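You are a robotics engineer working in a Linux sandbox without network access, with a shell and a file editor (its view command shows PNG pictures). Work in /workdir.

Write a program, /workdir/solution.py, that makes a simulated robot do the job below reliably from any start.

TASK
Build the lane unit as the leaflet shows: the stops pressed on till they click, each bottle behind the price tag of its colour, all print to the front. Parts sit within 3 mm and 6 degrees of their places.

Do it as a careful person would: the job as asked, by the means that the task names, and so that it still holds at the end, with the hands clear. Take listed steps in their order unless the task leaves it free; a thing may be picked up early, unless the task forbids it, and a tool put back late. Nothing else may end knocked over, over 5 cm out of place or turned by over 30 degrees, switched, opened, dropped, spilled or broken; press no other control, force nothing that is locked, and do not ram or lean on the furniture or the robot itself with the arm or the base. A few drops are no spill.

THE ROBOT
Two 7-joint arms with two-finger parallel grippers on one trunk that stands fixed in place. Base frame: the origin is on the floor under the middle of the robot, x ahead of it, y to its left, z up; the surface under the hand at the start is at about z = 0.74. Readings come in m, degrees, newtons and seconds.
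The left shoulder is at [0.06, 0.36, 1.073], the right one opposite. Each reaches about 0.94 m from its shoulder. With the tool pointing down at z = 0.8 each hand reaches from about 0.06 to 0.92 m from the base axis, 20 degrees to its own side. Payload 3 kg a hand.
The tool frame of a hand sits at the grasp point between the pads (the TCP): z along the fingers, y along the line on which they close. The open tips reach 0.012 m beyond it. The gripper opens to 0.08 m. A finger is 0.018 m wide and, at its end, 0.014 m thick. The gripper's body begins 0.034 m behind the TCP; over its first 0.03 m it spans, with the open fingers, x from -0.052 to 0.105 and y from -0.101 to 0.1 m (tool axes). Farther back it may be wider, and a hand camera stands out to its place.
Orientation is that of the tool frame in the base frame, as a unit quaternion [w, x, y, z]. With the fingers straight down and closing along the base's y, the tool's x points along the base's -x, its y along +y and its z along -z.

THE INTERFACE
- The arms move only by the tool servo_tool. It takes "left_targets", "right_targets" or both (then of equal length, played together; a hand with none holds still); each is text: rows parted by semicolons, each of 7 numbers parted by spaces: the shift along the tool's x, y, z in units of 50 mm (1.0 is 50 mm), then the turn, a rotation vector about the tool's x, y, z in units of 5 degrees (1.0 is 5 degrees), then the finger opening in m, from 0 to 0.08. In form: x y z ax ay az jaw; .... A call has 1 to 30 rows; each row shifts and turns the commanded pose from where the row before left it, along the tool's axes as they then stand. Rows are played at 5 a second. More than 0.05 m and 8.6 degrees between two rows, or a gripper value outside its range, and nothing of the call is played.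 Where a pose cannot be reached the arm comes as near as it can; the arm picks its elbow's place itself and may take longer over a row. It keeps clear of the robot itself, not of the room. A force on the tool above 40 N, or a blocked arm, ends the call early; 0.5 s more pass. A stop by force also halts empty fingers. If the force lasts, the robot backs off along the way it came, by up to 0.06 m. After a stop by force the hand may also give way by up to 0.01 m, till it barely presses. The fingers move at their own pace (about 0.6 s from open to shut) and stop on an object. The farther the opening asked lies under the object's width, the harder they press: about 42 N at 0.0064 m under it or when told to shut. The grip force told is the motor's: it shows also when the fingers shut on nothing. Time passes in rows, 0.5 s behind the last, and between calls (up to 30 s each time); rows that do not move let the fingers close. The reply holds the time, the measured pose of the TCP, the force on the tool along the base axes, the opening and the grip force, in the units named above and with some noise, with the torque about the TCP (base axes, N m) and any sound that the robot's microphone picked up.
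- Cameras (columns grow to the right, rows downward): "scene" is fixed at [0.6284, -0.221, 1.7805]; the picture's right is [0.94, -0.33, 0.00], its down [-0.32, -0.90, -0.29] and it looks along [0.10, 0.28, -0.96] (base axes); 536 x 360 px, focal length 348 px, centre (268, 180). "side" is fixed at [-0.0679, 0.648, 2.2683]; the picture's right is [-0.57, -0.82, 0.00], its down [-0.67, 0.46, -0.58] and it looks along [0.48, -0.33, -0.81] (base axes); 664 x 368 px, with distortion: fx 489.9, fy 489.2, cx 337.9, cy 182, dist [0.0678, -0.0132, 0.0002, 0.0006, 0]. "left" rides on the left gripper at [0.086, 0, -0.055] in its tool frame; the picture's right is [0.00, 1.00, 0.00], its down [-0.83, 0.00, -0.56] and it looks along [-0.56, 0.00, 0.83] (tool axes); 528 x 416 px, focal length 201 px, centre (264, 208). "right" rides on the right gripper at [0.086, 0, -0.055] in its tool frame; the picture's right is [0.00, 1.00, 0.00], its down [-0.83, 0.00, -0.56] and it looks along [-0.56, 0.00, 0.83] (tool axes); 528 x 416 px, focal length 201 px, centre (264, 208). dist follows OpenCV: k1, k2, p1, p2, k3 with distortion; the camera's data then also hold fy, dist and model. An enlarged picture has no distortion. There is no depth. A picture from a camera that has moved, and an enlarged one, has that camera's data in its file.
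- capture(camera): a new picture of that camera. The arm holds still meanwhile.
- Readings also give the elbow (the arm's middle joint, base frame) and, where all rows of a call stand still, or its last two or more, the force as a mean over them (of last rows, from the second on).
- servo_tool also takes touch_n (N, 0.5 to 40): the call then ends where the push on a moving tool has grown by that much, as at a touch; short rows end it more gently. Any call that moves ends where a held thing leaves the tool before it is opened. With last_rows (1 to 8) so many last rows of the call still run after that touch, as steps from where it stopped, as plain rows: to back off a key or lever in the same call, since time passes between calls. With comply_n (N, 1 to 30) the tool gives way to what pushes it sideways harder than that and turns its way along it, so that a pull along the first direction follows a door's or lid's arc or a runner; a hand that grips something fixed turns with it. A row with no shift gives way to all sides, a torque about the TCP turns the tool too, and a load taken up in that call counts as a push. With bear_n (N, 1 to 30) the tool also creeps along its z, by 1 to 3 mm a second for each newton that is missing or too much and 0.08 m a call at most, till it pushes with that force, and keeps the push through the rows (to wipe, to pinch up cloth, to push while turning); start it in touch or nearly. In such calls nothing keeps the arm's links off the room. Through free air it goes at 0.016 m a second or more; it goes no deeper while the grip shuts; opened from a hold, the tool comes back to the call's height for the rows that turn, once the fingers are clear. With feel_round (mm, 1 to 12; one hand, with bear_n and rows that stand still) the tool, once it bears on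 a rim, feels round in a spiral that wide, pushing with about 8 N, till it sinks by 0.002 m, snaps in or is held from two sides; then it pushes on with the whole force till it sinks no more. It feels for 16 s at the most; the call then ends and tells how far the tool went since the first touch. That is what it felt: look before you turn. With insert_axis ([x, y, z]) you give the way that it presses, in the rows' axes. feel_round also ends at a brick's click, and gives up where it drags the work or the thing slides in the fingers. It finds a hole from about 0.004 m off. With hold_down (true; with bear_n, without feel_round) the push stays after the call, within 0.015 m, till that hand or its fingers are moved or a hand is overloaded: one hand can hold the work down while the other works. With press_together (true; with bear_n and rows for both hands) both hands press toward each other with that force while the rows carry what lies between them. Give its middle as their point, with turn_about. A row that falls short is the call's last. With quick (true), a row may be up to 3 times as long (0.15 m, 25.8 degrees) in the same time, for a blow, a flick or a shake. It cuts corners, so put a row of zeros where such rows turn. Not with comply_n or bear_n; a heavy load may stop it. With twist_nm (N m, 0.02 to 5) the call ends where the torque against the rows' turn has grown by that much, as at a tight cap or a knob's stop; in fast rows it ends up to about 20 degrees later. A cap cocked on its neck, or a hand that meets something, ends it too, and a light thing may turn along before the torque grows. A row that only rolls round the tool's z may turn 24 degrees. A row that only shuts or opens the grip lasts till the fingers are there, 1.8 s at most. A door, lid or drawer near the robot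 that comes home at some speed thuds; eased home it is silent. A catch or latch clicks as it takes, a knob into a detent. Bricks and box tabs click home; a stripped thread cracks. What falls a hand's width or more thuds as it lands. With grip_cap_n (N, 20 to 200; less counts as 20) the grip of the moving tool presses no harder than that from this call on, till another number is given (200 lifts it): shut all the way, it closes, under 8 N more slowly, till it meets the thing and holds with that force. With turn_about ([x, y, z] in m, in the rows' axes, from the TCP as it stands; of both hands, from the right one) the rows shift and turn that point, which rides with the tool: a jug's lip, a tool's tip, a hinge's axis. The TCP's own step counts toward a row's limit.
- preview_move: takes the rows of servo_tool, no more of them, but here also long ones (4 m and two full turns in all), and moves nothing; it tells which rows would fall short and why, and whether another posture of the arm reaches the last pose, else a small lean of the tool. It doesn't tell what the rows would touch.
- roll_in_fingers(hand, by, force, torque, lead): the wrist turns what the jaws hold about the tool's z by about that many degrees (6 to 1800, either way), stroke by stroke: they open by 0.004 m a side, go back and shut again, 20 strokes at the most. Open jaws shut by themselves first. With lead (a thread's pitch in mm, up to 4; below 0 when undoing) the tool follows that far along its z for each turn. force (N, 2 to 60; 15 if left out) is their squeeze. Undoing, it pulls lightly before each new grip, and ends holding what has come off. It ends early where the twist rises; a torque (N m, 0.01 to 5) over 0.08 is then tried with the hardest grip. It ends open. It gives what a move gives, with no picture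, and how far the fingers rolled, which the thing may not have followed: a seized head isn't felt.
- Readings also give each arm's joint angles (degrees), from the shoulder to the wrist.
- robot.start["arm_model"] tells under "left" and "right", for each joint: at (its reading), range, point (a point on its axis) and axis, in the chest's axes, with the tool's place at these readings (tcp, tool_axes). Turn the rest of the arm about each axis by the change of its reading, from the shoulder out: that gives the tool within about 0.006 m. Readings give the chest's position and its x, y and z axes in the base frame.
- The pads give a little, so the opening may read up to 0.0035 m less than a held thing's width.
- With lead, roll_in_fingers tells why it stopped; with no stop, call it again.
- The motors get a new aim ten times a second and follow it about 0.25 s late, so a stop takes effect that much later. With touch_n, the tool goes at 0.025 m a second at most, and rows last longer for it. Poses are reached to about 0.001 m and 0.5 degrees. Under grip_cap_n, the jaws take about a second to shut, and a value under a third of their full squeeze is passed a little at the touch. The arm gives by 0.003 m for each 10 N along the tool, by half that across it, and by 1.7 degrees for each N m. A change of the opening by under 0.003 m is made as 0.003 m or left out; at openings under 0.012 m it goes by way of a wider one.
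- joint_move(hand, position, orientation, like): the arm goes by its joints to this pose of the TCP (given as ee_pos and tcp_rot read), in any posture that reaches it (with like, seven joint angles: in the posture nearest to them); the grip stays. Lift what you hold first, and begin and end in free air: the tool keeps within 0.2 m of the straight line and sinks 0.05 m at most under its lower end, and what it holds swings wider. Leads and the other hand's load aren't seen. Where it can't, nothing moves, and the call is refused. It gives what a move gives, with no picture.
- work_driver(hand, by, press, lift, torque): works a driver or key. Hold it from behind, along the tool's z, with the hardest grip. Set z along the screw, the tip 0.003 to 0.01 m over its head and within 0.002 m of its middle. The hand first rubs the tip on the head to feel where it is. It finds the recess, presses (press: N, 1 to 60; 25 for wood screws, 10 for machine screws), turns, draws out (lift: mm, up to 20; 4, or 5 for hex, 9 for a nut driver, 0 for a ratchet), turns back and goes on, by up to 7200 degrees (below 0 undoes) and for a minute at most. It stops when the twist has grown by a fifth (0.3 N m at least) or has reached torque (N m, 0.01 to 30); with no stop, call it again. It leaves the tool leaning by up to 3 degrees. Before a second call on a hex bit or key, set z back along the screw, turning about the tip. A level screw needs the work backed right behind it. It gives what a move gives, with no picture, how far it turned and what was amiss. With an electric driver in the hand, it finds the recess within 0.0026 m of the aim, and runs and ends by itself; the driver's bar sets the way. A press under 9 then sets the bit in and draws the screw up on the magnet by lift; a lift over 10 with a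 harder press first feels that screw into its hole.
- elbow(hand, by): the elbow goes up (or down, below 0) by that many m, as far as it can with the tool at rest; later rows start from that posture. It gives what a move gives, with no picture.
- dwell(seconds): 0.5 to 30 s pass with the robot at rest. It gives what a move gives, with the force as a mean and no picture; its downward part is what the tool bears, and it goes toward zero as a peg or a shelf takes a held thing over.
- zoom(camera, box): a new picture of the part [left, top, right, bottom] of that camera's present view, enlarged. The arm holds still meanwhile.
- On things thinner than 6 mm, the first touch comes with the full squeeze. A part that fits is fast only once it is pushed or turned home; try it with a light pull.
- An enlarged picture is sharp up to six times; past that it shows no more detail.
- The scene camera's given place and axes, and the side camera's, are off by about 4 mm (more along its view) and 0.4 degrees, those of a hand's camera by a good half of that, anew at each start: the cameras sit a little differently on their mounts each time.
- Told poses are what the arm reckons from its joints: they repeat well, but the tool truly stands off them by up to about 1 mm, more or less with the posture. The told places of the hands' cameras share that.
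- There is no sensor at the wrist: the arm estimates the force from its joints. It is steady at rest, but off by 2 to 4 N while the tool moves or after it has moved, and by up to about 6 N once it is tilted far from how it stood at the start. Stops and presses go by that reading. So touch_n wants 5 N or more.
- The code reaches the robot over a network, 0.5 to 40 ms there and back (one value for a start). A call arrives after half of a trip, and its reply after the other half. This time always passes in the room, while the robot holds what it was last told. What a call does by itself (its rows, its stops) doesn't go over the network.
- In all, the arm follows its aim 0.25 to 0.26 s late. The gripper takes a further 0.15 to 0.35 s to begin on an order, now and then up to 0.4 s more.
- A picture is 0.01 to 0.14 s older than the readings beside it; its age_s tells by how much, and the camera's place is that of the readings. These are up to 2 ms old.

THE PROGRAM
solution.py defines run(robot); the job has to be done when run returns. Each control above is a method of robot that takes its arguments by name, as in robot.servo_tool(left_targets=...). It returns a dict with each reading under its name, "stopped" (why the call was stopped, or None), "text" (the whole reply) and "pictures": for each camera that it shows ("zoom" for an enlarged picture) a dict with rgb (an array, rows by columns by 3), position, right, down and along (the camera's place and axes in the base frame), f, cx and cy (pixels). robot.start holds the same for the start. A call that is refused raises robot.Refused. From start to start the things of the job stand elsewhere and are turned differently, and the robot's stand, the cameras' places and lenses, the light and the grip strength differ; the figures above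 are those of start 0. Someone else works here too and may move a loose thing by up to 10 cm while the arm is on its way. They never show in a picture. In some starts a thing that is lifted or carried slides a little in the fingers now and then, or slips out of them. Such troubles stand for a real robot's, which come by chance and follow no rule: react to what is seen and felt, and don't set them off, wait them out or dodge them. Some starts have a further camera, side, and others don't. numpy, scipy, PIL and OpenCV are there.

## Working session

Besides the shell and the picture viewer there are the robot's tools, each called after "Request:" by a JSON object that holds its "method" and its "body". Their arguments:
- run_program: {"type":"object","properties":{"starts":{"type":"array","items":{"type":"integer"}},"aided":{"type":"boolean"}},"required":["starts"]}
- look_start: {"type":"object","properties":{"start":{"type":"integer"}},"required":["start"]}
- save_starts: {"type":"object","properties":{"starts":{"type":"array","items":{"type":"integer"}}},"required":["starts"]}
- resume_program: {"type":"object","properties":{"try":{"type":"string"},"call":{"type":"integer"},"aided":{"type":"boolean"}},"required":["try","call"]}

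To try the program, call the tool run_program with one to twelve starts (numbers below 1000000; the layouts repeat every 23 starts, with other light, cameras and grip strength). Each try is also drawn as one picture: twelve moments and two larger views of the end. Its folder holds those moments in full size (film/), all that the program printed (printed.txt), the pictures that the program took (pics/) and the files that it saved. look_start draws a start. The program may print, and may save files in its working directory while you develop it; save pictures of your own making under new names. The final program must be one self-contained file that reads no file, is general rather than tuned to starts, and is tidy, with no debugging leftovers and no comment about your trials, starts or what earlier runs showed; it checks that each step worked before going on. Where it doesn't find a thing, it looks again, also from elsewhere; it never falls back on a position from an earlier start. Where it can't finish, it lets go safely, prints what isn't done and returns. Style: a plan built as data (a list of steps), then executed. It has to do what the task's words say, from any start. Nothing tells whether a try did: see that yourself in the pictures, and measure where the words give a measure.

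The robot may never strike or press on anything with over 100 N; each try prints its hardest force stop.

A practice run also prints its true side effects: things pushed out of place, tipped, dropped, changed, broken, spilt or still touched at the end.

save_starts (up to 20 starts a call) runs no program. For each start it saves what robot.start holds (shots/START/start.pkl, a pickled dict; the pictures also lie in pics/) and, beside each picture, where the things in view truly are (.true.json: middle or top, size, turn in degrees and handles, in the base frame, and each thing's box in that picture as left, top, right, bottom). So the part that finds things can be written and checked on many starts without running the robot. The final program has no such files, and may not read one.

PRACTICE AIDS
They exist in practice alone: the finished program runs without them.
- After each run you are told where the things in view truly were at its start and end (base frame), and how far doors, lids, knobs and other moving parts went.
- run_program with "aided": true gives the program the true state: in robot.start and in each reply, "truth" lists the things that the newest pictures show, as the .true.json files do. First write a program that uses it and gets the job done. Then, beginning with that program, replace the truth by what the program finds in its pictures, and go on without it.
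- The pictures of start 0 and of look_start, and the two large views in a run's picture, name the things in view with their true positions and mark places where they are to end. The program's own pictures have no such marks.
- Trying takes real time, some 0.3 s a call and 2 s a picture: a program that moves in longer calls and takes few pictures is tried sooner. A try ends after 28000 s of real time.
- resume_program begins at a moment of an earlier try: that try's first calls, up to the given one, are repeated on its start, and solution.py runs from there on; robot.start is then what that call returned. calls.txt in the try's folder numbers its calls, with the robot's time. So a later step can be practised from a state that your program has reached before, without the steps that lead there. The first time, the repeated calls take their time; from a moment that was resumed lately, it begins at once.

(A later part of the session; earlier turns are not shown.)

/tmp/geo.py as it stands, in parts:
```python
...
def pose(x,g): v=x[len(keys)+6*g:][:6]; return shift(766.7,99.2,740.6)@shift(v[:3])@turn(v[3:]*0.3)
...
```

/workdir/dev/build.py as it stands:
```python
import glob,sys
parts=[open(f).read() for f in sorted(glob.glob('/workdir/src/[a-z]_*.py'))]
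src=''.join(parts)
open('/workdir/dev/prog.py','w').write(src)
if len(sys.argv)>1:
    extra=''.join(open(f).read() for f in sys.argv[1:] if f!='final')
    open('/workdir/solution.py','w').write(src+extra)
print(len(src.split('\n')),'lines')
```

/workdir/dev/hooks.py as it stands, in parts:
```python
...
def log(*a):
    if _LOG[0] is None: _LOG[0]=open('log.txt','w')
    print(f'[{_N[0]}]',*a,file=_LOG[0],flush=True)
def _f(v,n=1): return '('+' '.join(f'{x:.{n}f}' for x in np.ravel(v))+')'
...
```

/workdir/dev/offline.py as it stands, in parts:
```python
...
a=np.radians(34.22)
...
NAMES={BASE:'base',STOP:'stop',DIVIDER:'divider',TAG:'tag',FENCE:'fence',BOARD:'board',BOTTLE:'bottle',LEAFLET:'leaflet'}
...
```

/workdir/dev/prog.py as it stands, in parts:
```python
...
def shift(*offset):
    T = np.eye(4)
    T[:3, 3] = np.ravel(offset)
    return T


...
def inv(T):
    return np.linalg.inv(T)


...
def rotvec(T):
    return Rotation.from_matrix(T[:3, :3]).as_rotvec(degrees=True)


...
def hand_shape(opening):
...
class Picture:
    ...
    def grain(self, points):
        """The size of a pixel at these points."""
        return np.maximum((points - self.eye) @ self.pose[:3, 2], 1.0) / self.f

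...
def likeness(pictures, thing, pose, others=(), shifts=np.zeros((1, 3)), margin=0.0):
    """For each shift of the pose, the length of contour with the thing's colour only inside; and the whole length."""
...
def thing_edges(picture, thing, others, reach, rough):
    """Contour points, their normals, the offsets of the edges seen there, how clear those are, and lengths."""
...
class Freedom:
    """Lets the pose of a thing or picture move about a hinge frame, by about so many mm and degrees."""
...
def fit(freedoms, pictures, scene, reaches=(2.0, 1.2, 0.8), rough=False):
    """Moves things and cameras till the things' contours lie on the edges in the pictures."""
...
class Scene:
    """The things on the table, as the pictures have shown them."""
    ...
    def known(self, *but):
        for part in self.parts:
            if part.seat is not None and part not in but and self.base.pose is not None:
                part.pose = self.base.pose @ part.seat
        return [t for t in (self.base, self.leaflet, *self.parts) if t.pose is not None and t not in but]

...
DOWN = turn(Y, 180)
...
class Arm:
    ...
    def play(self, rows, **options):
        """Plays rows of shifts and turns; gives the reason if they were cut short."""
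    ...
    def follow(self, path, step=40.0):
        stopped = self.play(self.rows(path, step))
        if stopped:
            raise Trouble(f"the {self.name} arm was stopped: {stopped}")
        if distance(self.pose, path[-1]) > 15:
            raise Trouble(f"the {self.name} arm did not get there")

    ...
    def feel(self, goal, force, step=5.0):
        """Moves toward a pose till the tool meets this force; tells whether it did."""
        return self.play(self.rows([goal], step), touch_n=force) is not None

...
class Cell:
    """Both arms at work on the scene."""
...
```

Request:
{"method": "run_program", "body": {"starts": [1,2]}}

```text
start 1: the program ran to its end; ended at 462 s after 298 calls; force stops 1, the hardest at 40 N; side effects: none; picture: runs/010_start1/film.png
truly, at the start (base frame, m): lane divider middle [0.665, 0.338, 0.77], turned -90.0 degrees; lane divider middle [0.665, 0.293, 0.77], turned -90.0 degrees; lane divider middle [0.665, 0.247, 0.77], turned -90.0 degrees; lane divider middle [0.665, 0.202, 0.77], turned -90.0 degrees; front fence middle [0.802, 0.28, 0.764], turned -90.0 degrees; back board middle [0.868, 0.28, 0.821], turned -90.0 degrees; price tag middle [0.745, -0.36, 0.763], turned -90.0 degrees; small shampoo bottle middle [0.801, -0.177, 0.791], turned -70.0 degrees; price tag middle [0.745, -0.21, 0.763], turned -90.0 degrees; small conditioner bottle middle [0.836, -0.321, 0.791], turned -87.0 degrees; price tag middle [0.745, -0.285, 0.763], turned -90.0 degrees; small conditioner bottle middle [0.855, -0.252, 0.791], turned -101.0 degrees; lane stop middle [0.638, -0.158, 0.755], turned -119.0 degrees; lane stop middle [0.628, -0.285, 0.77], turned -66.0 degrees; lane stop middle [0.592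, -0.345, 0.77], turned -46.0 degrees; lane unit base middle [0.765, 0.0, 0.755], turned -90.0 degrees
truly, at the end (base frame, m): lane divider middle [0.779, 0.087, 0.786], turned -91.0 degrees; lane divider middle [0.779, 0.029, 0.786], turned -90.0 degrees; lane divider middle [0.778, -0.027, 0.786], turned -90.0 degrees; lane divider middle [0.778, -0.083, 0.778], turned -90.0 degrees; front fence middle [0.802, 0.28, 0.764], turned -90.0 degrees; back board middle [0.868, 0.28, 0.821], turned -90.0 degrees; price tag middle [0.697, 0.057, 0.771], turned -90.0 degrees; small shampoo bottle middle [0.801, -0.177, 0.791], turned -70.0 degrees; price tag middle [0.745, -0.21, 0.763], turned -90.0 degrees; small conditioner bottle middle [0.836, -0.321, 0.791], turned -87.0 degrees; price tag middle [0.699, -0.055, 0.771], turned -90.0 degrees; small conditioner bottle middle [0.855, -0.252, 0.791], turned -101.0 degrees; lane stop middle [0.774, 0.057, 0.785], turned -90.0 degrees; lane stop middle [0.774, -0.055, 0.784], turned -90.0 degrees; lane stop middle [0.79, -0.001, 0.787], turned -101.0 degrees; lane unit base middle [0.765, 0.001, 0.755], turned -90.0 degrees
middle stop: the part is not seen in the hand
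left stop: the part is not seen in the hand
left stop: no grasp suits the part
middle stop: no grasp suits the part
left stop: no grasp suits the part
middle stop: no grasp suits the part
left divider: the base is not where it was
middle left divider: the left arm was stopped: stopped in row 11 (left hand): the force on the tool passed its limit at 40 N (the readings are from after the stop); the commanded pose is now the measured one
middle right divider: the base is not where it was
right divider: the base is not where it was
left divider: the fingers did not close on the part
middle left divider: no grasp suits the part
middle right divider: no grasp suits the part
right divider: no grasp suits the part
left divider: no grasp suits the part
middle left divider: no grasp suits the part
middle right divider: no grasp suits the part
right divider: no grasp suits the part
orange price tag: the base is not where it was
green price tag: the base is not where it was
le "solution.py", line 1324, in f
    r=o(self,*a,**k)
  File "solution.py", line 1087, in look_for
    pictures = pictures[-2:] + self.views(azimuth, across)
                               ~~~~~~~~~~^^^^^^^^^^^^^^^^^
  File "solution.py", line 1072, in views
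    self.go(arm, arm.viewing(np.array([760, arm.side * across, TABLE]), -arm.side * azimuth, 50, 400))
    ~~~~~~~^^^^^^^^^^^^^^^^^^^^^^^^^^^^^^^^^^^^^^^^^^^^^^^^^^^^^^^^^^^^^^^^^^^^^^^^^^^^^^^^^^^^^^^^^^^
  File "solution.py", line 1049, in go
    arm.follow(path)
    ~~~~~~~~~~^^^^^^
  File "solution.py", line 768, in follow
    raise Trouble(f"the {self.name} arm did not get there")
<run_path>.Trouble: the left arm did not get there

start 2: the program ran to its end; ended at 297 s after 181 calls; force stops 0; side effects: none; picture: runs/010_start2/film.png
truly, at the start (base frame, m): lane divider middle [0.665, 0.387, 0.77], turned -90.0 degrees; lane divider middle [0.665, 0.342, 0.77], turned -90.0 degrees; lane divider middle [0.665, 0.297, 0.77], turned -90.0 degrees; lane divider middle [0.665, 0.252, 0.77], turned -90.0 degrees; front fence middle [0.802, 0.33, 0.764], turned -90.0 degrees; back board middle [0.868, 0.33, 0.821], turned -90.0 degrees; price tag middle [0.745, -0.31, 0.763], turned -90.0 degrees; small shampoo bottle middle [0.894, -0.175, 0.791], turned -86.0 degrees; price tag middle [0.745, -0.16, 0.763], turned -90.0 degrees; small conditioner bottle middle [0.826, -0.326, 0.791], turned -136.0 degrees; price tag middle [0.745, -0.235, 0.763], turned -90.0 degrees; small conditioner bottle middle [0.815, -0.13, 0.791], turned -109.0 degrees; lane stop middle [0.687, -0.192, 0.77], turned -63.0 degrees; lane stop middle [0.615, -0.128, 0.755], turned 150.0 degrees; lane stop middle [0.633, -0.311, 0.77], turned -73.0 degrees; lane unit base middle [0.765, 0.05, 0.755], turned -90.0 degrees
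truly, at the end (base frame, m): lane divider middle [0.777, 0.082, 0.786], turned -88.0 degrees; lane divider middle [0.778, 0.134, 0.778], turned -90.0 degrees; lane divider middle [0.665, 0.297, 0.77], turned -90.0 degrees; lane divider middle [0.665, 0.252, 0.77], turned -90.0 degrees; front fence middle [0.802, 0.33, 0.764], turned -90.0 degrees; back board middle [0.868, 0.33, 0.821], turned -90.0 degrees; price tag middle [0.745, -0.31, 0.763], turned -90.0 degrees; small shampoo bottle middle [0.894, -0.175, 0.791], turned -86.0 degrees; price tag middle [0.745, -0.16, 0.763], turned -90.0 degrees; small conditioner bottle middle [0.826, -0.326, 0.791], turned -136.0 degrees; price tag middle [0.745, -0.235, 0.763], turned -90.0 degrees; small conditioner bottle middle [0.815, -0.13, 0.791], turned -109.0 degrees; lane stop middle [0.774, -0.006, 0.785], turned -90.0 degrees; lane stop middle [0.774, 0.106, 0.784], turned -89.0 degrees; lane stop middle [0.788, 0.049, 0.788], turned -103.0 degrees; lane unit base middle [0.765, 0.05, 0.755], turned -90.0 degrees
right stop: the right arm did not get there
middle stop: the part is not seen in the hand
middle stop: the part is nowhere to be seen
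right stop: no grasp suits the part
middle stop: no grasp suits the part
right stop: no grasp suits the part
middle left divider: the left arm did not get there

During handling of the above exception, another exception occurred:

Traceback (most recent call last):
  File "solution.py", line 1393, in run
    try: _run(r)
         ~~~~^^^
  File "solution.py", line 1281, in run
    execute(cell, plan)
    ~~~~~~~^^^^^^^^^^^^
  File "solution.py", line 1275, in execute
    cell.recover()
    ~~~~~~~~~~~~^^
  File "solution.py", line 1213, in recover
    arm.follow([self.planner.aloft(arm, arm.pose, arm.pose[2, 3] + 70)], 15)
    ~~~~~~~~~~^^^^^^^^^^^^^^^^^^^^^^^^^^^^^^^^^^^^^^^^^^^^^^^^^^^^^^^^^^^^^^
  File "solution.py", line 768, in follow
    raise Trouble(f"the {self.name} arm did not get there")
<run_path>.Trouble: the left arm did not get there
```

```bash
cd /workdir; cat > dev/lg <<'E'
#!/bin/bash
# lg RUN [from to]: log without plain moves, or the full log between two calls
d=$(ls -d /workdir/runs/$1* | head -1)
if [ -z "$2" ]; then grep -v '^\[[0-9]*\]     [lr] t=' $d/log.txt | cut -c1-${W:-190}
else awk -v a=$2 -v b=$3 '{n=substr($1,2)+0} n>=a && n<=b' $d/log.txt | sed 's/stopped in row \([0-9]*\) ([a-z]* hand): the force on the tool changed.*as fa[^|]*/TOUCH\1/' | cut -c1-${W:-260}; fi
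E
chmod +x dev/lg; dev/lg 010_start1 | sed -n 1,75p
```

```text
[3] calib left True (1.1 -1.7 0.5)(0.2 0.1 -0.0)
[7] calib right True (1.8 -0.4 -4.1)(-0.1 0.1 0.0)
[12] find base/slate 0.60 (764.8 0.5 739.5)(0.0 0.1 0.1) 
[12] leaflet 1624 (926.9 -47.3 739.8)(-0.2 -0.0 -7.7)
[12] find board/teal 0.59 (867.0 281.2 745.6)(0.0 -0.0 0.1) 
[12] find fence/pale blue 0.89 (801.6 280.9 745.9)(0.0 -0.0 0.3) 
[12] find bottle/orange 0.46 (854.3 -252.4 741.0)(-0.0 -0.0 -12.9) 
[12] find bottle/yellow 0.45 (835.9 -319.9 741.1)(-0.0 -0.0 5.8) 
[12] find bottle/green 0.47 (801.4 -176.1 740.6)(-0.0 -0.0 21.0) 
[12] find tag/orange 0.56 (745.4 -284.5 746.1)(0.0 0.0 0.4) 
[12] find tag/yellow 0.60 (745.0 -210.1 746.3)(-0.0 0.0 0.4) 
[12] find tag/green 0.60 (745.6 -359.3 745.9)(0.0 0.0 -0.7) 
[12] find stop/black 0.66 (664.5 -172.4 754.7)(-22.4 -88.0 -22.5) 
[12] find stop/black 0.55 (592.6 -345.0 739.7)(0.0 0.0 43.2) 
[12] find stop/black 0.54 (628.3 -284.5 739.9)(-0.0 0.0 22.3) 
[12] find divider/white 0.81 (663.9 338.5 747.5)(0.0 0.0 0.1) 
[12] find divider/white 0.76 (663.8 248.5 747.2)(0.0 0.0 0.2) 
[12] find divider/white 0.76 (663.8 293.6 747.4)(0.0 0.0 0.1) 
[12] find divider/white 0.71 (664.1 202.9 746.7)(-0.0 0.0 -0.1) 
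[12] ===== right stop 55s
[15] check stop/black sup 0.81 len 6.6 moved (-0.6 1.6 -0.1)(0.3 -0.0 0.0)
[15] check stop/black sup 0.66 len 6.9 moved (-0.4 -0.1 -0.2)(-0.0 -0.0 1.0)
[15] check stop/black sup 0.82 len 5.2 moved (0.3 -0.0 -0.6)(0.0 -0.0 2.1)
[15] TAKE stop/black right 0 (-13 0 54) w 34 lean5 r463 q-18 -> lean5 r663 q24 final
[26] register True sup 0.71 len 15.6 (764.2 0.0 740.0)(0.0 0.0 0.0) ['(-0.00 0.01 0.02 0.10 0.18 0.05)', '(-0.99 -0.70 -0.12 0.07 0.03 0.02)']
[26] in_hand True stop/black sup 0.54 len 7.7 slid (1.1 -0.1 -1.2)(-0.0 -0.7 0.6) on base (8.6 -55.2 33.5)(0.0 -0.7 -0.4)
[32]   felt True part on base (9.3 -56.4 15.6)(-0.1 -0.2 0.0) from (8.4 -55.8 25.9)(0.2 -0.0 0.0)
[33]   felt True part on base (9.1 -56.4 14.3)(-0.2 -0.1 0.0) from (9.3 -56.4 15.6)(-0.1 -0.2 0.0)
[35] ===== middle stop 92s
[38] check stop/black sup 0.75 len 4.7 moved (-0.2 2.0 0.4)(-0.1 -0.0 0.0)
[38] check stop/black sup 0.86 len 5.2 moved (0.6 0.2 -0.7)(-0.0 -0.0 0.0)
[38] TAKE stop/black right 4 (-13 0 57) w 34 lean15 r410 q-51 -> lean15 r659 q31 final
[49] register True sup 0.71 len 14.6 (764.3 0.3 740.4)(-0.1 -0.0 0.0) ['(0.00 0.00 0.02 -0.06 0.11 0.02)', '(-0.65 -0.25 -0.96 0.05 -0.02 0.02)']
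[49] in_hand False stop/black sup 0.27 len 8.0 slid (-0.0 0.0 0.0)(-0.0 -0.0 0.0) on base (9.5 -1.0 31.9)(0.1 0.1 -0.3)
[49] TROUBLE middle stop the part is not seen in the hand
[53] ===== left stop 113s
[56] check bottle/green sup 0.62 len 8.0 moved (1.9 -2.5 -0.5)(-0.0 0.0 -4.1)
[56] check stop/black sup 0.91 len 7.1 moved (-0.0 -3.2 -1.3)(-0.1 -0.0 -0.0)
[56] TAKE stop/black right 10 (10 0 15) w 30 lean30 r497 q65 -> lean45 r658 q35 via
[65]   felt True part on base (-144.3 -159.9 2.8)(-2.4 -14.7 -19.8) from (-144.5 -158.8 23.9)(-2.5 -14.8 -20.3)
[70] check bottle/green sup 0.59 len 8.3 moved (0.4 -1.2 -0.2)(-0.0 0.0 -2.9)
[70] find stop/black 0.81 (624.7 -161.7 739.3)(0.0 -0.0 -18.9) 
[70] check stop/black sup 0.81 len 5.2 moved (12.8 -0.4 -0.7)(0.0 -0.0 1.1)
[72] check bottle/green sup 0.62 len 8.2 moved (0.7 0.6 -0.2)(-0.0 0.0 0.5)
[72] check stop/black sup 0.86 len 5.2 moved (0.1 0.1 -0.6)(0.0 -0.0 -1.5)
[72] TAKE stop/black right 5 (-13 0 54) w 34 lean25 r456 q53 -> lean25 r667 q39 final
[81] register True sup 0.56 len 13.4 (765.5 -0.0 739.9)(-0.0 -0.1 0.3) ['(0.00 -0.04 0.02 -0.08 -0.05 -0.08)', '(1.20 1.44 -4.10 0.14 0.01 -0.31)']
[81] in_hand True stop/black sup 0.39 len 7.6 slid (-0.2 -0.0 -0.1)(-0.5 6.9 -0.4) on base (2.5 56.6 32.5)(0.3 7.2 0.0)
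[85] register True sup 0.50 len 12.3 (769.2 0.1 739.7)(-0.1 -0.2 0.4) ['(0.03 -0.02 0.01 -0.09 -0.44 -0.11)', '(-0.77 2.85 -2.89 -0.07 0.05 -0.41)']
[85] in_hand False stop/black sup 0.34 len 7.0 slid (0.0 0.0 -0.0)(0.0 0.0 0.0) on base (4.2 55.7 25.3)(-0.2 -0.3 0.2)
[85] TROUBLE left stop the part is not seen in the hand
[89] ===== left stop 156s
[94] find stop/black 0.37 (791.9 96.7 755.1)(122.6 -9.7 122.6) 
[94] TROUBLE left stop no grasp suits the part
[98] ===== middle stop 166s
[98] TROUBLE middle stop no grasp suits the part
[102] ===== left stop 169s
[102] TROUBLE left stop no grasp suits the part
[106] ===== middle stop 171s
[106] TROUBLE middle stop no grasp suits the part
[110] ===== left divider 180s
[113] check divider/white sup 0.90 len 4.4 moved (-0.6 -0.1 0.1)(0.0 -0.0 0.1)
[113] TAKE divider/white left 0 (0 0 38) w 4 lean10 r491 q2 -> lean10 r658 q23 final
[122] register True sup 0.52 len 17.9 (771.8 0.8 740.6)(0.1 -0.4 -0.2) ['(0.06 -0.01 0.02 -0.05 0.24 0.40)', '(-3.70 -3.83 1.48 0.41 0.15 0.13)']
[122] in_hand True divider/white sup 0.56 len 6.1 slid (-2.7 0.0 5.2)(-0.9 0.2 -0.1) on base (13.6 83.8 34.8)(0.6 0.6 1.0)
[132]   felt True part on base (12.6 84.5 25.6)(0.2 0.4 -0.1) from (13.5 84.7 32.6)(0.2 0.4 -0.1)
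[134]   felt True part on base (13.1 84.3 18.0)(0.4 -4.0 0.1) from (13.3 84.5 18.2)(0.5 -6.1 0.2)
[138] register True sup 0.57 len 17.7 (764.9 0.7 740.3)(0.1 -0.3 0.1) ['(-0.00 -0.00 0.00 -0.11 -0.19 0.01)', '(-0.44 0.23 -0.78 0.10 0.19 -0.10)']
[138] in_hand True divider/white sup 0.65 len 5.6 slid (2.0 0.2 -4.2)(0.1 -5.6 -0.4) on base (20.3 84.9 39.5)(0.2 -8.5 0.2)
[142] register True sup 0.51 len 18.5 (769.4 1.3 740.4)(0.1 -0.4 -0.1) ['(0.04 -0.01 0.00 -0.18 0.29 0.32)', '(-2.49 -2.30 1.13 0.25 0.07 -0.01)']
[142] in_hand True divider/white sup 0.56 len 5.7 slid (-2.0 0.0 3.1)(-0.2 3.2 0.1) on base (9.1 83.3 30.0)(0.0 3.4 -0.3)
[146] register False sup 0.49 len 18.4 (773.1 1.3 741.1)(0.2 -0.7 -0.1) []
[146] TROUBLE left divider the base is not where it was
[154] find base/slate 0.55 (765.6 1.1 739.6)(-0.0 0.1 0.2) 
[154] ===== middle left divider 246s
```

```bash
cd /workdir && dev/lg 010_start2 | sed -n 19,70p; grep -h "reach\|short" runs/010_start2/log.txt | cut -c1-420 | head -8
```

```text
[12] find divider/white 0.83 (665.2 252.5 746.9)(-0.0 0.0 0.0) 
[12] ===== right stop 57s
[15] check bottle/orange sup 0.63 len 8.5 moved (0.0 -0.9 -1.0)(0.0 -0.0 -2.0)
[15] check bottle/yellow sup 0.69 len 8.5 moved (1.2 0.6 -1.1)(0.0 -0.0 2.8)
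[15] check stop/black sup 0.70 len 6.2 moved (-0.7 -1.7 -0.2)(-1.5 -0.0 0.0)
[15] check stop/black sup 0.78 len 2.0 moved (0.0 0.0 0.0)(-0.0 -0.0 0.0)
[15] check stop/black sup 0.81 len 5.2 moved (-0.5 0.6 -0.2)(-0.0 -0.0 3.7)
[15] TAKE stop/black right 1 (-13 0 54) w 34 lean15 r508 q-15 -> lean15 r657 q30 final
[26] register True sup 0.72 len 16.6 (763.8 49.6 739.4)(-0.1 0.1 -0.1) ['(-0.00 -0.00 -0.00 -0.03 -0.02 -0.03)', '(0.19 -0.34 -0.22 0.14 0.18 0.03)']
[26] in_hand True stop/black sup 0.47 len 7.7 slid (0.1 0.1 -0.0)(0.4 -0.4 -0.0) on base (10.5 -56.8 33.1)(-0.5 -0.6 -0.1)
[36]   felt True part on base (8.9 -55.9 15.5)(0.3 -0.2 0.1) from (9.3 -56.1 24.6)(-0.1 -0.5 0.0)
[37]   felt False part on base (9.5 -55.7 15.1)(0.0 -0.4 -0.1) from (8.9 -55.9 15.5)(0.3 -0.2 0.1)
[39] TROUBLE right stop the right arm did not get there
[43] ===== middle stop 104s
[46] check bottle/yellow sup 0.71 len 5.7 moved (0.2 2.6 -0.3)(0.0 -0.0 -0.6)
[46] check stop/black sup 0.79 len 5.4 moved (-0.4 0.0 0.9)(0.6 0.0 0.0)
[46] check stop/black sup 0.92 len 5.2 moved (0.3 0.6 -0.6)(-0.0 -0.0 -0.3)
[46] TAKE stop/black right 7 (-13 0 54) w 34 lean25 r416 q-17 -> lean25 r663 q38 final
[57] register True sup 0.72 len 15.0 (763.9 49.3 739.3)(-0.1 0.1 -0.1) ['(-0.00 0.00 -0.00 -0.11 -0.13 -0.06)', '(0.12 -0.16 0.29 0.17 0.13 0.05)']
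[57] in_hand False stop/black sup 0.31 len 7.7 slid (-0.0 0.0 0.0)(0.0 0.0 -0.0) on base (8.6 -0.4 31.2)(-0.3 0.1 -0.1)
[57] TROUBLE middle stop the part is not seen in the hand
[61] ===== left stop 127s
[64] check stop/black sup 0.78 len 7.4 moved (-0.4 0.9 -0.5)(-0.3 -0.0 -0.0)
[64] TAKE stop/black right 10 (10 0 15) w 30 lean45 r650 q-34 -> lean30 r493 q-76 via
[73]   felt True part on base (-143.7 -169.2 3.1)(-12.7 -10.9 -99.2) from (-143.5 -168.7 24.4)(-12.7 -10.9 -99.2)
[78] check bottle/orange sup 0.69 len 5.9 moved (3.8 0.0 -0.3)(-0.0 0.0 1.9)
[78] check stop/black sup 0.46 len 5.8 moved (10.4 3.9 -0.2)(-0.0 -0.0 15.0)
[81] check bottle/orange sup 0.85 len 7.6 moved (0.4 0.4 -0.6)(-0.0 -0.0 -1.0)
[81] check stop/black sup 0.68 len 5.2 moved (1.6 -3.5 -0.4)(0.0 -0.0 -15.1)
[83] check bottle/orange sup 0.80 len 5.1 moved (-0.4 0.1 -0.0)(0.0 0.0 1.3)
[83] check stop/black sup 0.67 len 5.2 moved (0.3 0.3 -0.2)(0.0 -0.0 1.3)
[83] TAKE stop/black left 6 (-13 0 54) w 34 lean0 r650 q-59 -> lean0 r659 q20 final
[95] register True sup 0.64 len 14.6 (764.3 49.8 740.2)(-0.0 -0.0 -0.0) ['(0.00 -0.00 0.04 -0.15 0.14 0.08)', '(-1.62 -0.05 -1.25 -0.05 0.04 -0.04)']
[95] in_hand True stop/black sup 0.61 len 7.8 slid (0.6 0.3 -0.8)(0.1 0.7 1.2) on base (6.7 54.9 31.8)(-0.2 0.7 -1.6)
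[97]   felt True part on base (9.3 56.1 15.3)(0.3 -0.1 0.3) from (8.7 56.2 24.9)(-0.0 0.3 0.3)
[98]   felt False part on base (9.8 55.7 14.2)(-0.1 -0.5 -0.1) from (9.3 56.1 15.3)(0.3 -0.1 0.3)
[100] ===== middle stop 175s
[104] find stop/black 0.00 None 
[108] find stop/black 0.00 None 
[112] find stop/black 0.00 None 
[116] find stop/black 0.00 None 
[120] find stop/black 0.00 None 
[120] TROUBLE middle stop the part is nowhere to be seen
[124] ===== right stop 210s
[128] find stop/black 0.00 None 
[132] find stop/black 0.00 None 
[136] find stop/black 0.37 (1110.7 641.1 755.0)(-67.8 -70.2 -67.8) 
[136] TROUBLE right stop no grasp suits the part
[140] ===== middle stop 231s
[140] TROUBLE middle stop no grasp suits the part
[144] ===== right stop 234s
[144] TROUBLE right stop no grasp suits the part
```

View /workdir/runs/010_start1/o049_hand.jpg

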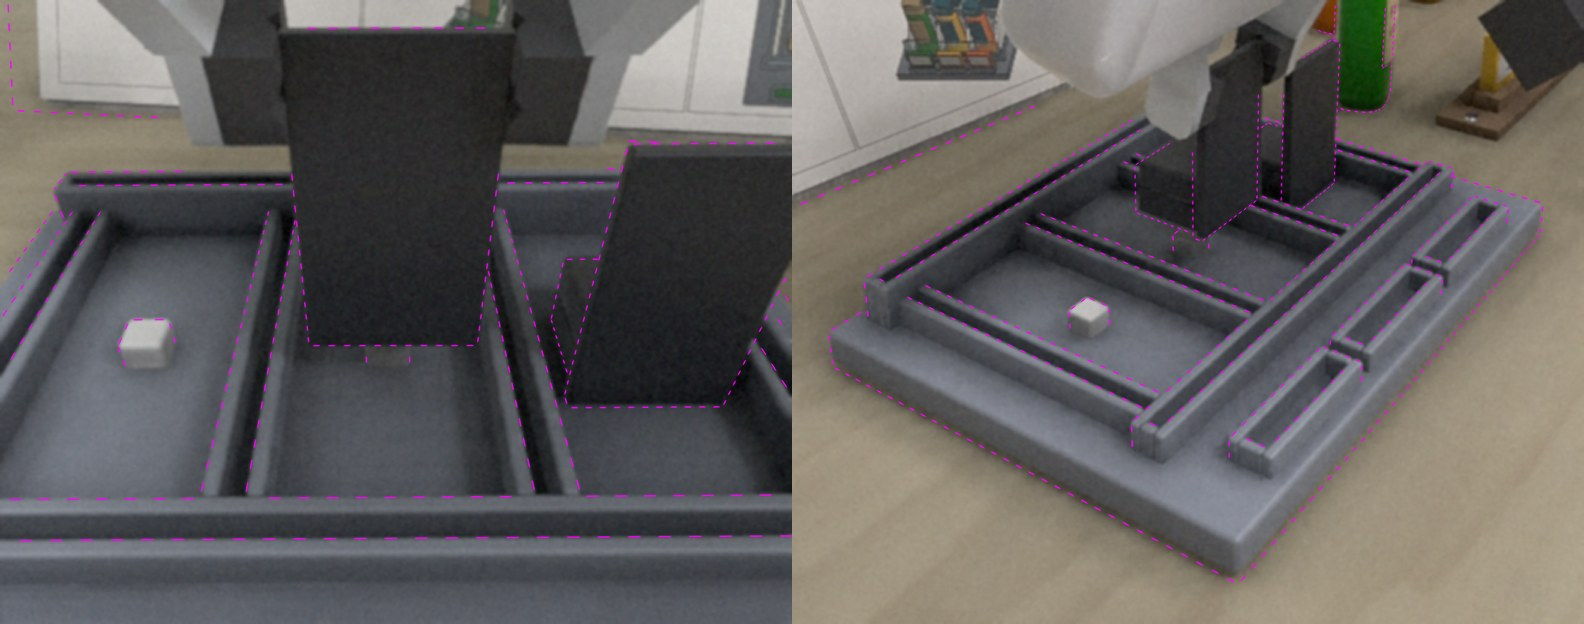

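View /workdir/runs/010_start1/o122_hand.jpg

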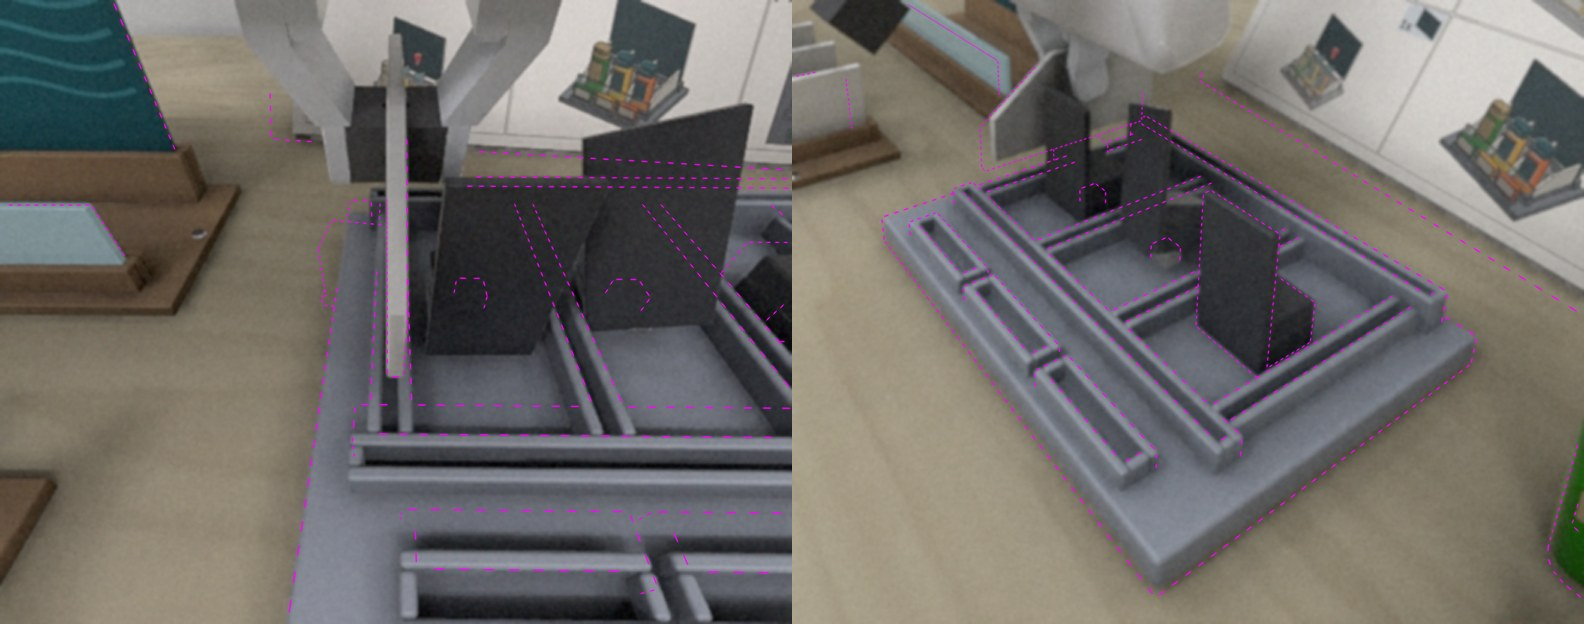

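```bash
cd /workdir && W=400 dev/lg 010_start2 36 42; W=400 dev/lg 010_start2 174 181 | grep -v '^ '; W=400 dev/lg 010_start1 296 298 | head -5; grep -n "^3[6-9]\|^4[0-2]" runs/010_start2/calls.txt | cut -c1-250
```

```text
[36]     r t=69.6 3 {'touch_n': 6} (759.6 -6.7 808.9) F (0.1 -2.5 2.9) op 33.9 TOUCH3
[36]   felt True part on base (8.9 -55.9 15.5)(0.3 -0.2 0.1) from (9.3 -56.1 24.6)(-0.1 -0.5 0.0)
[37]     r t=70.9 4 {'touch_n': 30} (760.1 -6.2 808.5) F (-8.3 -7.1 25.6) op 33.9 
[37]   felt False part on base (9.5 -55.7 15.1)(0.0 -0.4 -0.1) from (8.9 -55.9 15.5)(0.3 -0.2 0.1)
[38]     r t=73.0 1  (759.9 -6.0 808.4) F (-0.2 -2.7 1.1) op 42.0 
[39]     r t=74.7 6  (759.4 -6.8 862.6) F (-1.8 -3.0 -0.4) op 42.0 
[39] TROUBLE right stop the right arm did not get there
[40]     l t=75.4 1  (639.7 201.7 966.8) F (-0.1 -0.3 -2.8) op 80.1 
[41]     l t=76.9 5  (640.4 201.9 1036.8) F (0.1 -0.1 -3.7) op 80.1 
[42]     r t=78.0 1  (759.6 -6.5 863.3) F (-0.2 -2.4 0.0) op 52.2 
[174] check divider/white sup 0.93 len 4.4 moved (-0.7 -0.7 0.1)(-0.0 -0.0 -0.1)
[174] TAKE divider/white left 2 (12 0 38) w 4 lean10 r504 q-3 -> lean10 r668 q23 final
[175]     l t=283.9 3  (677.0 387.7 829.6) F (0.3 -0.2 -0.2) op 24.1 
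[176]     l t=286.2 9 {'touch_n': 8} (676.8 386.6 785.2) F (-1.1 0.0 0.6) op 24.1 
[177]     l t=287.3 1  (676.9 386.9 785.1) F (-0.7 0.4 0.1) op 3.8 
[178]     l t=288.9 5  (677.3 386.3 829.9) F (-0.1 1.5 -2.2) op 3.8 
[179]     l t=293.3 18  (790.9 74.9 833.7) F (-2.8 -0.2 20.6) op 3.8 
[179] TROUBLE middle left divider the left arm did not get there
[180]     l t=295.6 1  (791.2 75.1 834.6) F (-0.7 1.0 -2.4) op 14.0 
[181]     l t=297.2 5  (788.6 75.6 888.3) F (1.8 0.9 -1.1) op 14.0 
[181] Traceback (most recent call last):
[181] END 286s
[296]     r t=457.8 1  (699.1 56.9 801.1) F (0.1 0.0 -0.6) op 54.0 stops so far: 1, the hardest at 40 N
[297]     r t=459.3 5  (698.2 57.1 871.4) F (1.7 -1.0 -1.4) op 54.0 stops so far: 1, the hardest at 40 N
[298]     l t=461.6 10  (602.6 197.7 1073.3) F (0.4 -1.2 -0.9) op 80.2 left hand out of reach, approached as far as the arm can: row 9 (row 9: the arm would meet the other arm; short by 0.029 m and 0.0 degrees) | stops so far: 1, the hardest at 40 N
[298] Traceback (most recent call last):
[298] END 435s
36:36 69.6 s servo_tool
37:37 70.9 s servo_tool
38:38 73.0 s servo_tool
39:39 74.7 s servo_tool
40:40 75.4 s servo_tool
41:41 76.9 s servo_tool
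42:42 78.0 s servo_tool
```

```bash
cd /workdir && cat > /tmp/exp1.py <<'E'

def _run(robot):
    c=Cell(robot); L,R=c.arms
    def say(t,a):
        x=[l for l in a.reply['text'].split('\n') if l and not l.split(':')[0].endswith(('ee_pos','tcp_rot','force','torque','opening','angles','elbow','position','axes','time',"tool's z of"))]
        print(t,_f(a.pose[:3,3]),_f(a.force),a.reply['stopped'] and 'STOP',' | '.join(x)[:330])
    L.follow([shift(700,400,1050)@DOWN]); say('start',L)
    L.play(np.array([[-40,0,0,0,0,0.]]*7)); say('out',L)
    L.play(np.array([[40,0,0,0,0,0.]]*7)); say('back',L)
    L.jaw=0
    L.follow([shift(600,560,800)@DOWN]); say('over',L)
    L.feel(shift(600,560,745)@DOWN,5); say('touch',L)
    L.play(np.zeros((2,6))); say('zero',L)
    L.play(np.array([[0,0,4,0,0,0.]]*3),touch_n=34); say('push12',L)
    L.play(np.zeros((2,6))); say('zero',L)
    L.play(np.array([[0,0,4,0,0,0.]]*3),touch_n=8); say('push12',L)
    L.play(np.zeros((2,6))); say('zero',L)
    L.play(np.array([[0,0,-10,0,0,0.]]*5)); say('up50',L)
    L.feel(shift(600,560,745)@DOWN,5); say('touch',L)
    L.play(np.array([[0,0,3,0,0,0.]]*12),touch_n=30); say('push36',L)
    L.play(np.array([[0,0,-10,0,0,0.]]*5)); say('up50',L)
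    L.feel(shift(600,560,745)@DOWN,5); say('touch',L)
    L.play(np.zeros((10,6)),bear_n=30); say('bear30',L)
    L.play(np.zeros((2,6))); say('zero',L)
    L.play(np.array([[0,0,-10,0,0,0.]]*5)); say('up50',L)
    print(L.reply['text'])
E
python3 dev/build.py dev/hooks.py /tmp/exp1.py; cat dev/offline.py | head -60
```

```text
1284 lines
import sys,pickle,time,json; sys.path.insert(0,'/workdir/dev')
from prog import *
import prog
a=np.radians(34.22)
MOUNT=shift(86,0,-55); MOUNT[:3,:3]=np.array([[0,1,0],[-np.cos(a),0,-np.sin(a)],[-np.sin(a),0,np.cos(a)]]).T
def draw(p,things,S=2,col=(255,0,255),gamma=0.8,rot=True):
    im=cv2.resize(np.clip(255*(p.rgb/255)**gamma,0,255).astype(np.uint8),None,fx=S,fy=S,interpolation=cv2.INTER_CUBIC)
    for t in things:
        if t.pose is None: continue
        P,n,T,sp=outline(p,t,t.pose,[o for o in things if o is not t and o.pose is not None])
        if not len(P): continue
        for q,d,l in zip(P,T,sp):
            u=p.pixels(np.array([q-d*l*.25,q+d*l*.25]))*S-.5
            cv2.line(im,tuple((u[0]*16).astype(int)),tuple((u[1]*16).astype(int)),col,1,cv2.LINE_AA,4)
    return im[::-1,::-1] if rot else im
def sheet(ims,cols,out='/tmp/m.png'):
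    h=max(i.shape[0] for i in ims); w=max(i.shape[1] for i in ims)
    ims=[np.pad(i,((0,h-i.shape[0]),(0,w-i.shape[1]),(0,0))) for i in ims]
    while len(ims)%cols: ims.append(ims[0]*0)
    cv2.imwrite(out,np.ascontiguousarray(np.vstack([np.hstack(ims[i:i+cols]) for i in range(0,len(ims),cols)])[...,::-1]))
NAMES={BASE:'base',STOP:'stop',DIVIDER:'divider',TAG:'tag',FENCE:'fence',BOARD:'board',BOTTLE:'bottle',LEAFLET:'leaflet'}
def err(t,truth):
    if t.pose is None: return 'NONE'
    c=[x for x in truth if NAMES[t.kind] in x['name']]
    if not c: return f'{t.pose[:3,3].round(0)} yaw {yaw_of(t.pose):.1f}'
    x=min(c,key=lambda x:np.linalg.norm(np.array(x['centre'])*1000-t.middle))
    d=t.middle-np.array(x['centre'])*1000; dy=(yaw_of(t.pose)-x['yaw']-90+180)%360-180
    return f"{d.round(1)} "+(f"dyaw {dy:.1f}" if not x['tilt'] else f"lying up={t.pose[2,2]:.0f}")
```

Request:
{"method": "run_program", "body": {"starts": [1]}}

```text
start 1: the program ran to its end; ended at 34 s after 18 calls; force stops 1, the hardest at 45 N; side effects: none; picture: runs/011_start1/film.png
truly, at the start (base frame, m): lane divider middle [0.665, 0.338, 0.77], turned -90.0 degrees; lane divider middle [0.665, 0.293, 0.77], turned -90.0 degrees; lane divider middle [0.665, 0.247, 0.77], turned -90.0 degrees; lane divider middle [0.665, 0.202, 0.77], turned -90.0 degrees; front fence middle [0.802, 0.28, 0.764], turned -90.0 degrees; back board middle [0.868, 0.28, 0.821], turned -90.0 degrees; price tag middle [0.745, -0.36, 0.763], turned -90.0 degrees; small shampoo bottle middle [0.801, -0.177, 0.791], turned -70.0 degrees; price tag middle [0.745, -0.21, 0.763], turned -90.0 degrees; small conditioner bottle middle [0.836, -0.321, 0.791], turned -87.0 degrees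; price tag middle [0.745, -0.285, 0.763], turned -90.0 degrees; small conditioner bottle middle [0.855, -0.252, 0.791], turned -101.0 degrees; lane stop middle [0.638, -0.158, 0.755], turned -119.0 degrees; lane stop middle [0.628, -0.285, 0.77], turned -66.0 degrees; lane stop middle [0.592, -0.345, 0.77], turned -46.0 degrees; lane unit base middle [0.765, 0.0, 0.755], turned -90.0 degrees
truly, at the end (base frame, m): lane divider middle [0.665, 0.338, 0.77], turned -90.0 degrees; lane divider middle [0.665, 0.293, 0.77], turned -90.0 degrees; lane divider middle [0.665, 0.247, 0.77], turned -90.0 degrees; lane divider middle [0.665, 0.202, 0.77], turned -90.0 degrees; front fence middle [0.802, 0.28, 0.764], turned -90.0 degrees; back board middle [0.868, 0.28, 0.821], turned -90.0 degrees; price tag middle [0.745, -0.36, 0.763], turned -90.0 degrees; small shampoo bottle middle [0.801, -0.177, 0.791], turned -70.0 degrees; price tag middle [0.745, -0.21, 0.763], turned -90.0 degrees; small conditioner bottle middle [0.836, -0.321, 0.791], turned -87.0 degrees; price tag middle [0.745, -0.285, 0.763], turned -90.0 degrees; small conditioner bottle middle [0.855, -0.252, 0.791], turned -101.0 degrees; lane stop middle [0.638, -0.158, 0.755], turned -119.0 degrees; lane stop middle [0.628, -0.285, 0.77], turned -66.0 degrees; lane stop middle [0.592, -0.345, 0.77], turned -46.0 degrees
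w lies on the row's line, as far along as the tool got
zero (599.5 560.3 753.0) (-0.6 -1.9 2.1) None 
push12 (599.6 560.3 752.9) (-10.6 -5.4 29.6) None 
zero (599.6 560.3 752.9) (-10.8 -5.4 29.2) None 
push12 (600.4 561.8 753.0) (-0.6 -1.1 2.5) STOP stops so far: 1, the hardest at 45 N | stopped in row 2 (left hand): the force on the tool passed its limit at 45 N (the readings are from after the stop); the commanded pose is now the measured one
zero (600.5 559.8 752.9) (-1.5 -3.2 4.0) None stops so far: 1, the hardest at 45 N
up50 (600.2 560.8 801.6) (-0.6 -0.6 -1.5) None stops so far: 1, the hardest at 45 N
touch (600.1 560.1 752.9) (0.8 0.4 -0.4) STOP stops so far: 1, the hardest at 45 N | stopped in row 12 (left hand): the force on the tool changed by as much as was asked; the commanded pose now lies on the row's line, as far along as the tool got
push36 (600.9 560.6 752.5) (1.7 0.4 1.4) STOP stops so far: 1, the hardest at 45 N | stopped in row 6 (left hand): the force on the tool changed by as much as was asked; the commanded pose now lies on the row's line, as far along as the tool got
up50 (599.9 559.4 801.7) (1.1 -0.4 -1.6) None stops so far: 1, the hardest at 45 N
touch (600.2 561.0 752.8) (0.2 -0.5 0.8) STOP stops so far: 1, the hardest at 45 N | stopped in row 12 (left hand): the force on the tool changed by as much as was asked; the commanded pose now lies on the row's line, as far along as the tool got
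bear30 (600.2 561.0 752.8) (-11.1 -4.3 29.9) None stops so far: 1, the hardest at 45 N
zero (600.2 561.0 752.8) (-11.0 -4.2 30.1) None stops so far: 1, the hardest at 45 N
up50 (599.9 559.9 789.4) (-0.5 -1.0 -0.8) None stops so far: 1, the hardest at 45 N
time: 33.6
left_ee_pos: [0.5999, 0.5599, 0.7894]
left_tcp_rot: [0.001, -0.001, 1.0, 0.0]
left_ft_force: [-0.5, -1.0, -0.8]
left_wrist_torque: [0.15, -0.13, -0.02]
left_opening: 0.0
left_grip_force: 0.0
left_joint angles: [-12.5, 32.0, -7.3, 120.5, 8.3, 27.8, -25.9]
left_elbow: [0.2891, 0.4221, 1.2969]
right_ee_pos: [0.4896, -0.2952, 1.0713]
right_tcp_rot: [0.0, 0.0, 1.0, 0.0]
right_ft_force: [-0.3, -1.3, -1.8]
right_wrist_torque: [0.19, -0.25, -0.02]
right_opening: 0.0802
right_grip_force: 0.0
right_joint angles: [3.5, -19.6, 4.7, 139.4, 1.8, 60.1, 7.1]
right_elbow: [0.0308, -0.3549, 1.398]
left joints allow a turn about the tool's z of: [230.0, -180.0]
chest position: [0.0001, -0.0001, 1.0731]
chest axes: [[1.0, 0.0, 0.0], [0.0, 1.0, 0.0], [0.0, 0.0, 1.0]]
stops so far: 1, the hardest at 45 N
```

```bash
cd /workdir && head -6 runs/011_start1/printed.txt | cut -c1-420
```

```text
start (700.3 400.2 1049.7) (0.7 -0.2 -0.9) None 
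out (842.8 399.8 1050.0) (0.1 0.0 -0.2) None left hand out of reach, approached as far as the arm can: row 4 (row 4: the arm is stretched; short by 0.018 m and 0.0 degrees)
back (564.1 399.5 1049.7) (0.1 -1.9 0.0) None 
over (598.9 560.4 800.9) (-1.7 -1.3 -1.1) None 
touch (599.4 560.3 753.0) (-0.1 -1.6 0.0) STOP stopped in row 12 (left hand): the force on the tool changed by as much as was asked; the commanded pose now lies on the row's line, as far along as the tool got
zero (599.5 560.3 753.0) (-0.6 -1.9 2.1) None 
```

```bash
cd /workdir && ls runs/010_start1/pics | head -30 | tr '\n' ' '; cat runs/010_start1/pics/025_zoom.json 2>/dev/null | head -c 600; echo; cat >> dev/offline.py <<'E'

import glob as _g
from PIL import Image as _I
def load(path):
    """scene, pictures, thing from a snapshot"""
    d=pickle.load(open(path,'rb')); folder=path.rsplit('/',1)[0]
    S=Scene(740.0); al=[S.base,S.leaflet]+S.parts; S.top=d['top']
    for t,v in zip(al,d['things']): t.pose,t.seat,t.sunk,t.faced=v[:4]
    pics=[]
    for p in d['pics']:
        f=_g.glob(f"{folder}/pics/{p['n']-d.get('n0',0):03d}_*.png")[0]
        j=json.load(open(f[:-4]+'.json')); j['rgb']=np.array(_I.open(f).convert('RGB'))
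        q=Picture(j,p['pose'],[(hand_shape(o),T) for o,T in p['hands']],p['tone']); q.tool=p['tool']; pics.append(q)
    return S,pics,None if d['thing'] is None else al[d['thing']]
def f_(v,n=1): return '('+' '.join(f'{x:.{n}f}' for x in np.ravel(v))+')'
def p_(T): return 'None' if T is None else f_(T[:3,3])+f_(rotvec(T))
E
cat > /tmp/r1.py <<'E'
import sys; sys.path.insert(0,'/workdir/dev')
from offline import *
import glob
def esup(pics,t,others):
    out=[]
    for picture in pics:
        points,_,offsets,clear,spans=thing_edges(picture,t,others,1.5,False)
        m=np.sum(spans*clear*np.exp(-(offsets/(0.4+0.6*picture.grain(points)))**2)) if len(points) else 0
        a,l=likeness([picture],t,t.pose,others)
        out.append(f'e{m/max(spans.sum(),1):.2f} c{a[0]/max(l,1):.2f}')
    return ' '.join(out)
for f in sorted(glob.glob('/workdir/runs/009*/s*_reg.pkl')+glob.glob('/workdir/runs/010*/s*_reg.pkl')):
    S,pics,t=load(f); others=S.known(S.base); b0=S.base.pose
    fr=[Freedom(S.base,shift(S.base.middle),(10,10,.7,.1,.1,5))]+[Freedom(p,p.tool,(s,s,s,.2,.2,.2)) for p,s in zip(pics,(.1,1.))]
    fit(fr,pics,others,(2.5,1.5,1.0))
    a=p_(S.base.pose)+' '+esup(pics,S.base,others)
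    t0=t.pose; fit([Freedom(t,pics[0].tool,t.kind.play)],pics,S.known(t),(2.5,1.5,1.0))
    print(f[14:-8],a,'|',NAMES[t.kind],esup(pics,t,S.known(t)),p_(inv(pics[0].tool)@t.pose@inv(t0)@pics[0].tool))
E
python3 /tmp/r1.py
```

```text
000_left.json 000_left.png 000_right.json 000_right.png 000_scene.json 000_scene.png 000_side.json 000_side.png 003_zoom.json 003_zoom.png 004_left.json 004_left.png 008_zoom.json 008_zoom.png 009_right.json 009_right.png 011_left.json 011_left.png 014_right.json 014_right.png 018_right.json 018_right.png 030_zoom.json 030_zoom.png 031_zoom.json 031_zoom.png 046_right.json 046_right.png 058_zoom.json 058_zoom.png Traceback (most recent call last):
  File "/tmp/r1.py", line 13, in <module>
    S,pics,t=load(f); others=S.known(S.base); b0=S.base.pose
             ~~~~^^^
  File "/workdir/dev/offline.py", line 39, in load
    f=_g.glob(f"{folder}/pics/{p['n']-d.get('n0',0):03d}_*.png")[0]
      ~~~~~~~~~~~~~~~~~~~~~~~~~~~~~~~~~~~~~~~~~~~~~~~~~~~~~~~~~~^^^
IndexError: list index out of range
```

```bash
cd /workdir && sed -n 1,34p runs/010_start1/calls.txt | tr '\n' ';'; echo; ls runs/010_start1/pics/*.png | wc -l; python3 -c "
import pickle
d=pickle.load(open('runs/010_start1/s026_reg.pkl','rb')); print([p['n'] for p in d['pics']])"; cat runs/010_start1/pics/030_zoom.json | tr -d '\n ' | head -c 500
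```

```text
1 1.8 s servo_tool;2 2.5 s servo_tool;3 2.5 s zoom;4 2.5 s capture;5 4.5 s servo_tool;6 5.3 s servo_tool;7 5.3 s zoom;8 5.3 s capture;9 7.9 s servo_tool;10 7.9 s capture;11 10.6 s servo_tool;12 10.6 s capture;13 42.9 s servo_tool;14 46.0 s servo_tool;15 46.0 s capture;16 47.5 s servo_tool;17 50.0 s servo_tool;18 50.7 s servo_tool;19 51.4 s servo_tool;20 52.1 s servo_tool;21 53.7 s servo_tool;22 55.2 s servo_tool;23 57.8 s servo_tool;24 58.8 s dwell;25 58.8 s zoom;26 58.9 s zoom;27 60.4 s servo_tool;28 61.1 s servo_tool;29 61.8 s servo_tool;30 62.5 s servo_tool;31 63.2 s servo_tool;32 64.5 s servo_tool;33 66.1 s servo_tool;34 67.5 s servo_tool;
60
[25, 26]
{"position":[0.6701,-0.0552,0.8729],"right":[-0.0028,1.0,-0.0003],"down":[0.7758,0.0024,0.631],"along":[0.631,0.0015,-0.7758],"f":478.6,"cx":271.1,"cy":165.2,"age_s":0.024}
```

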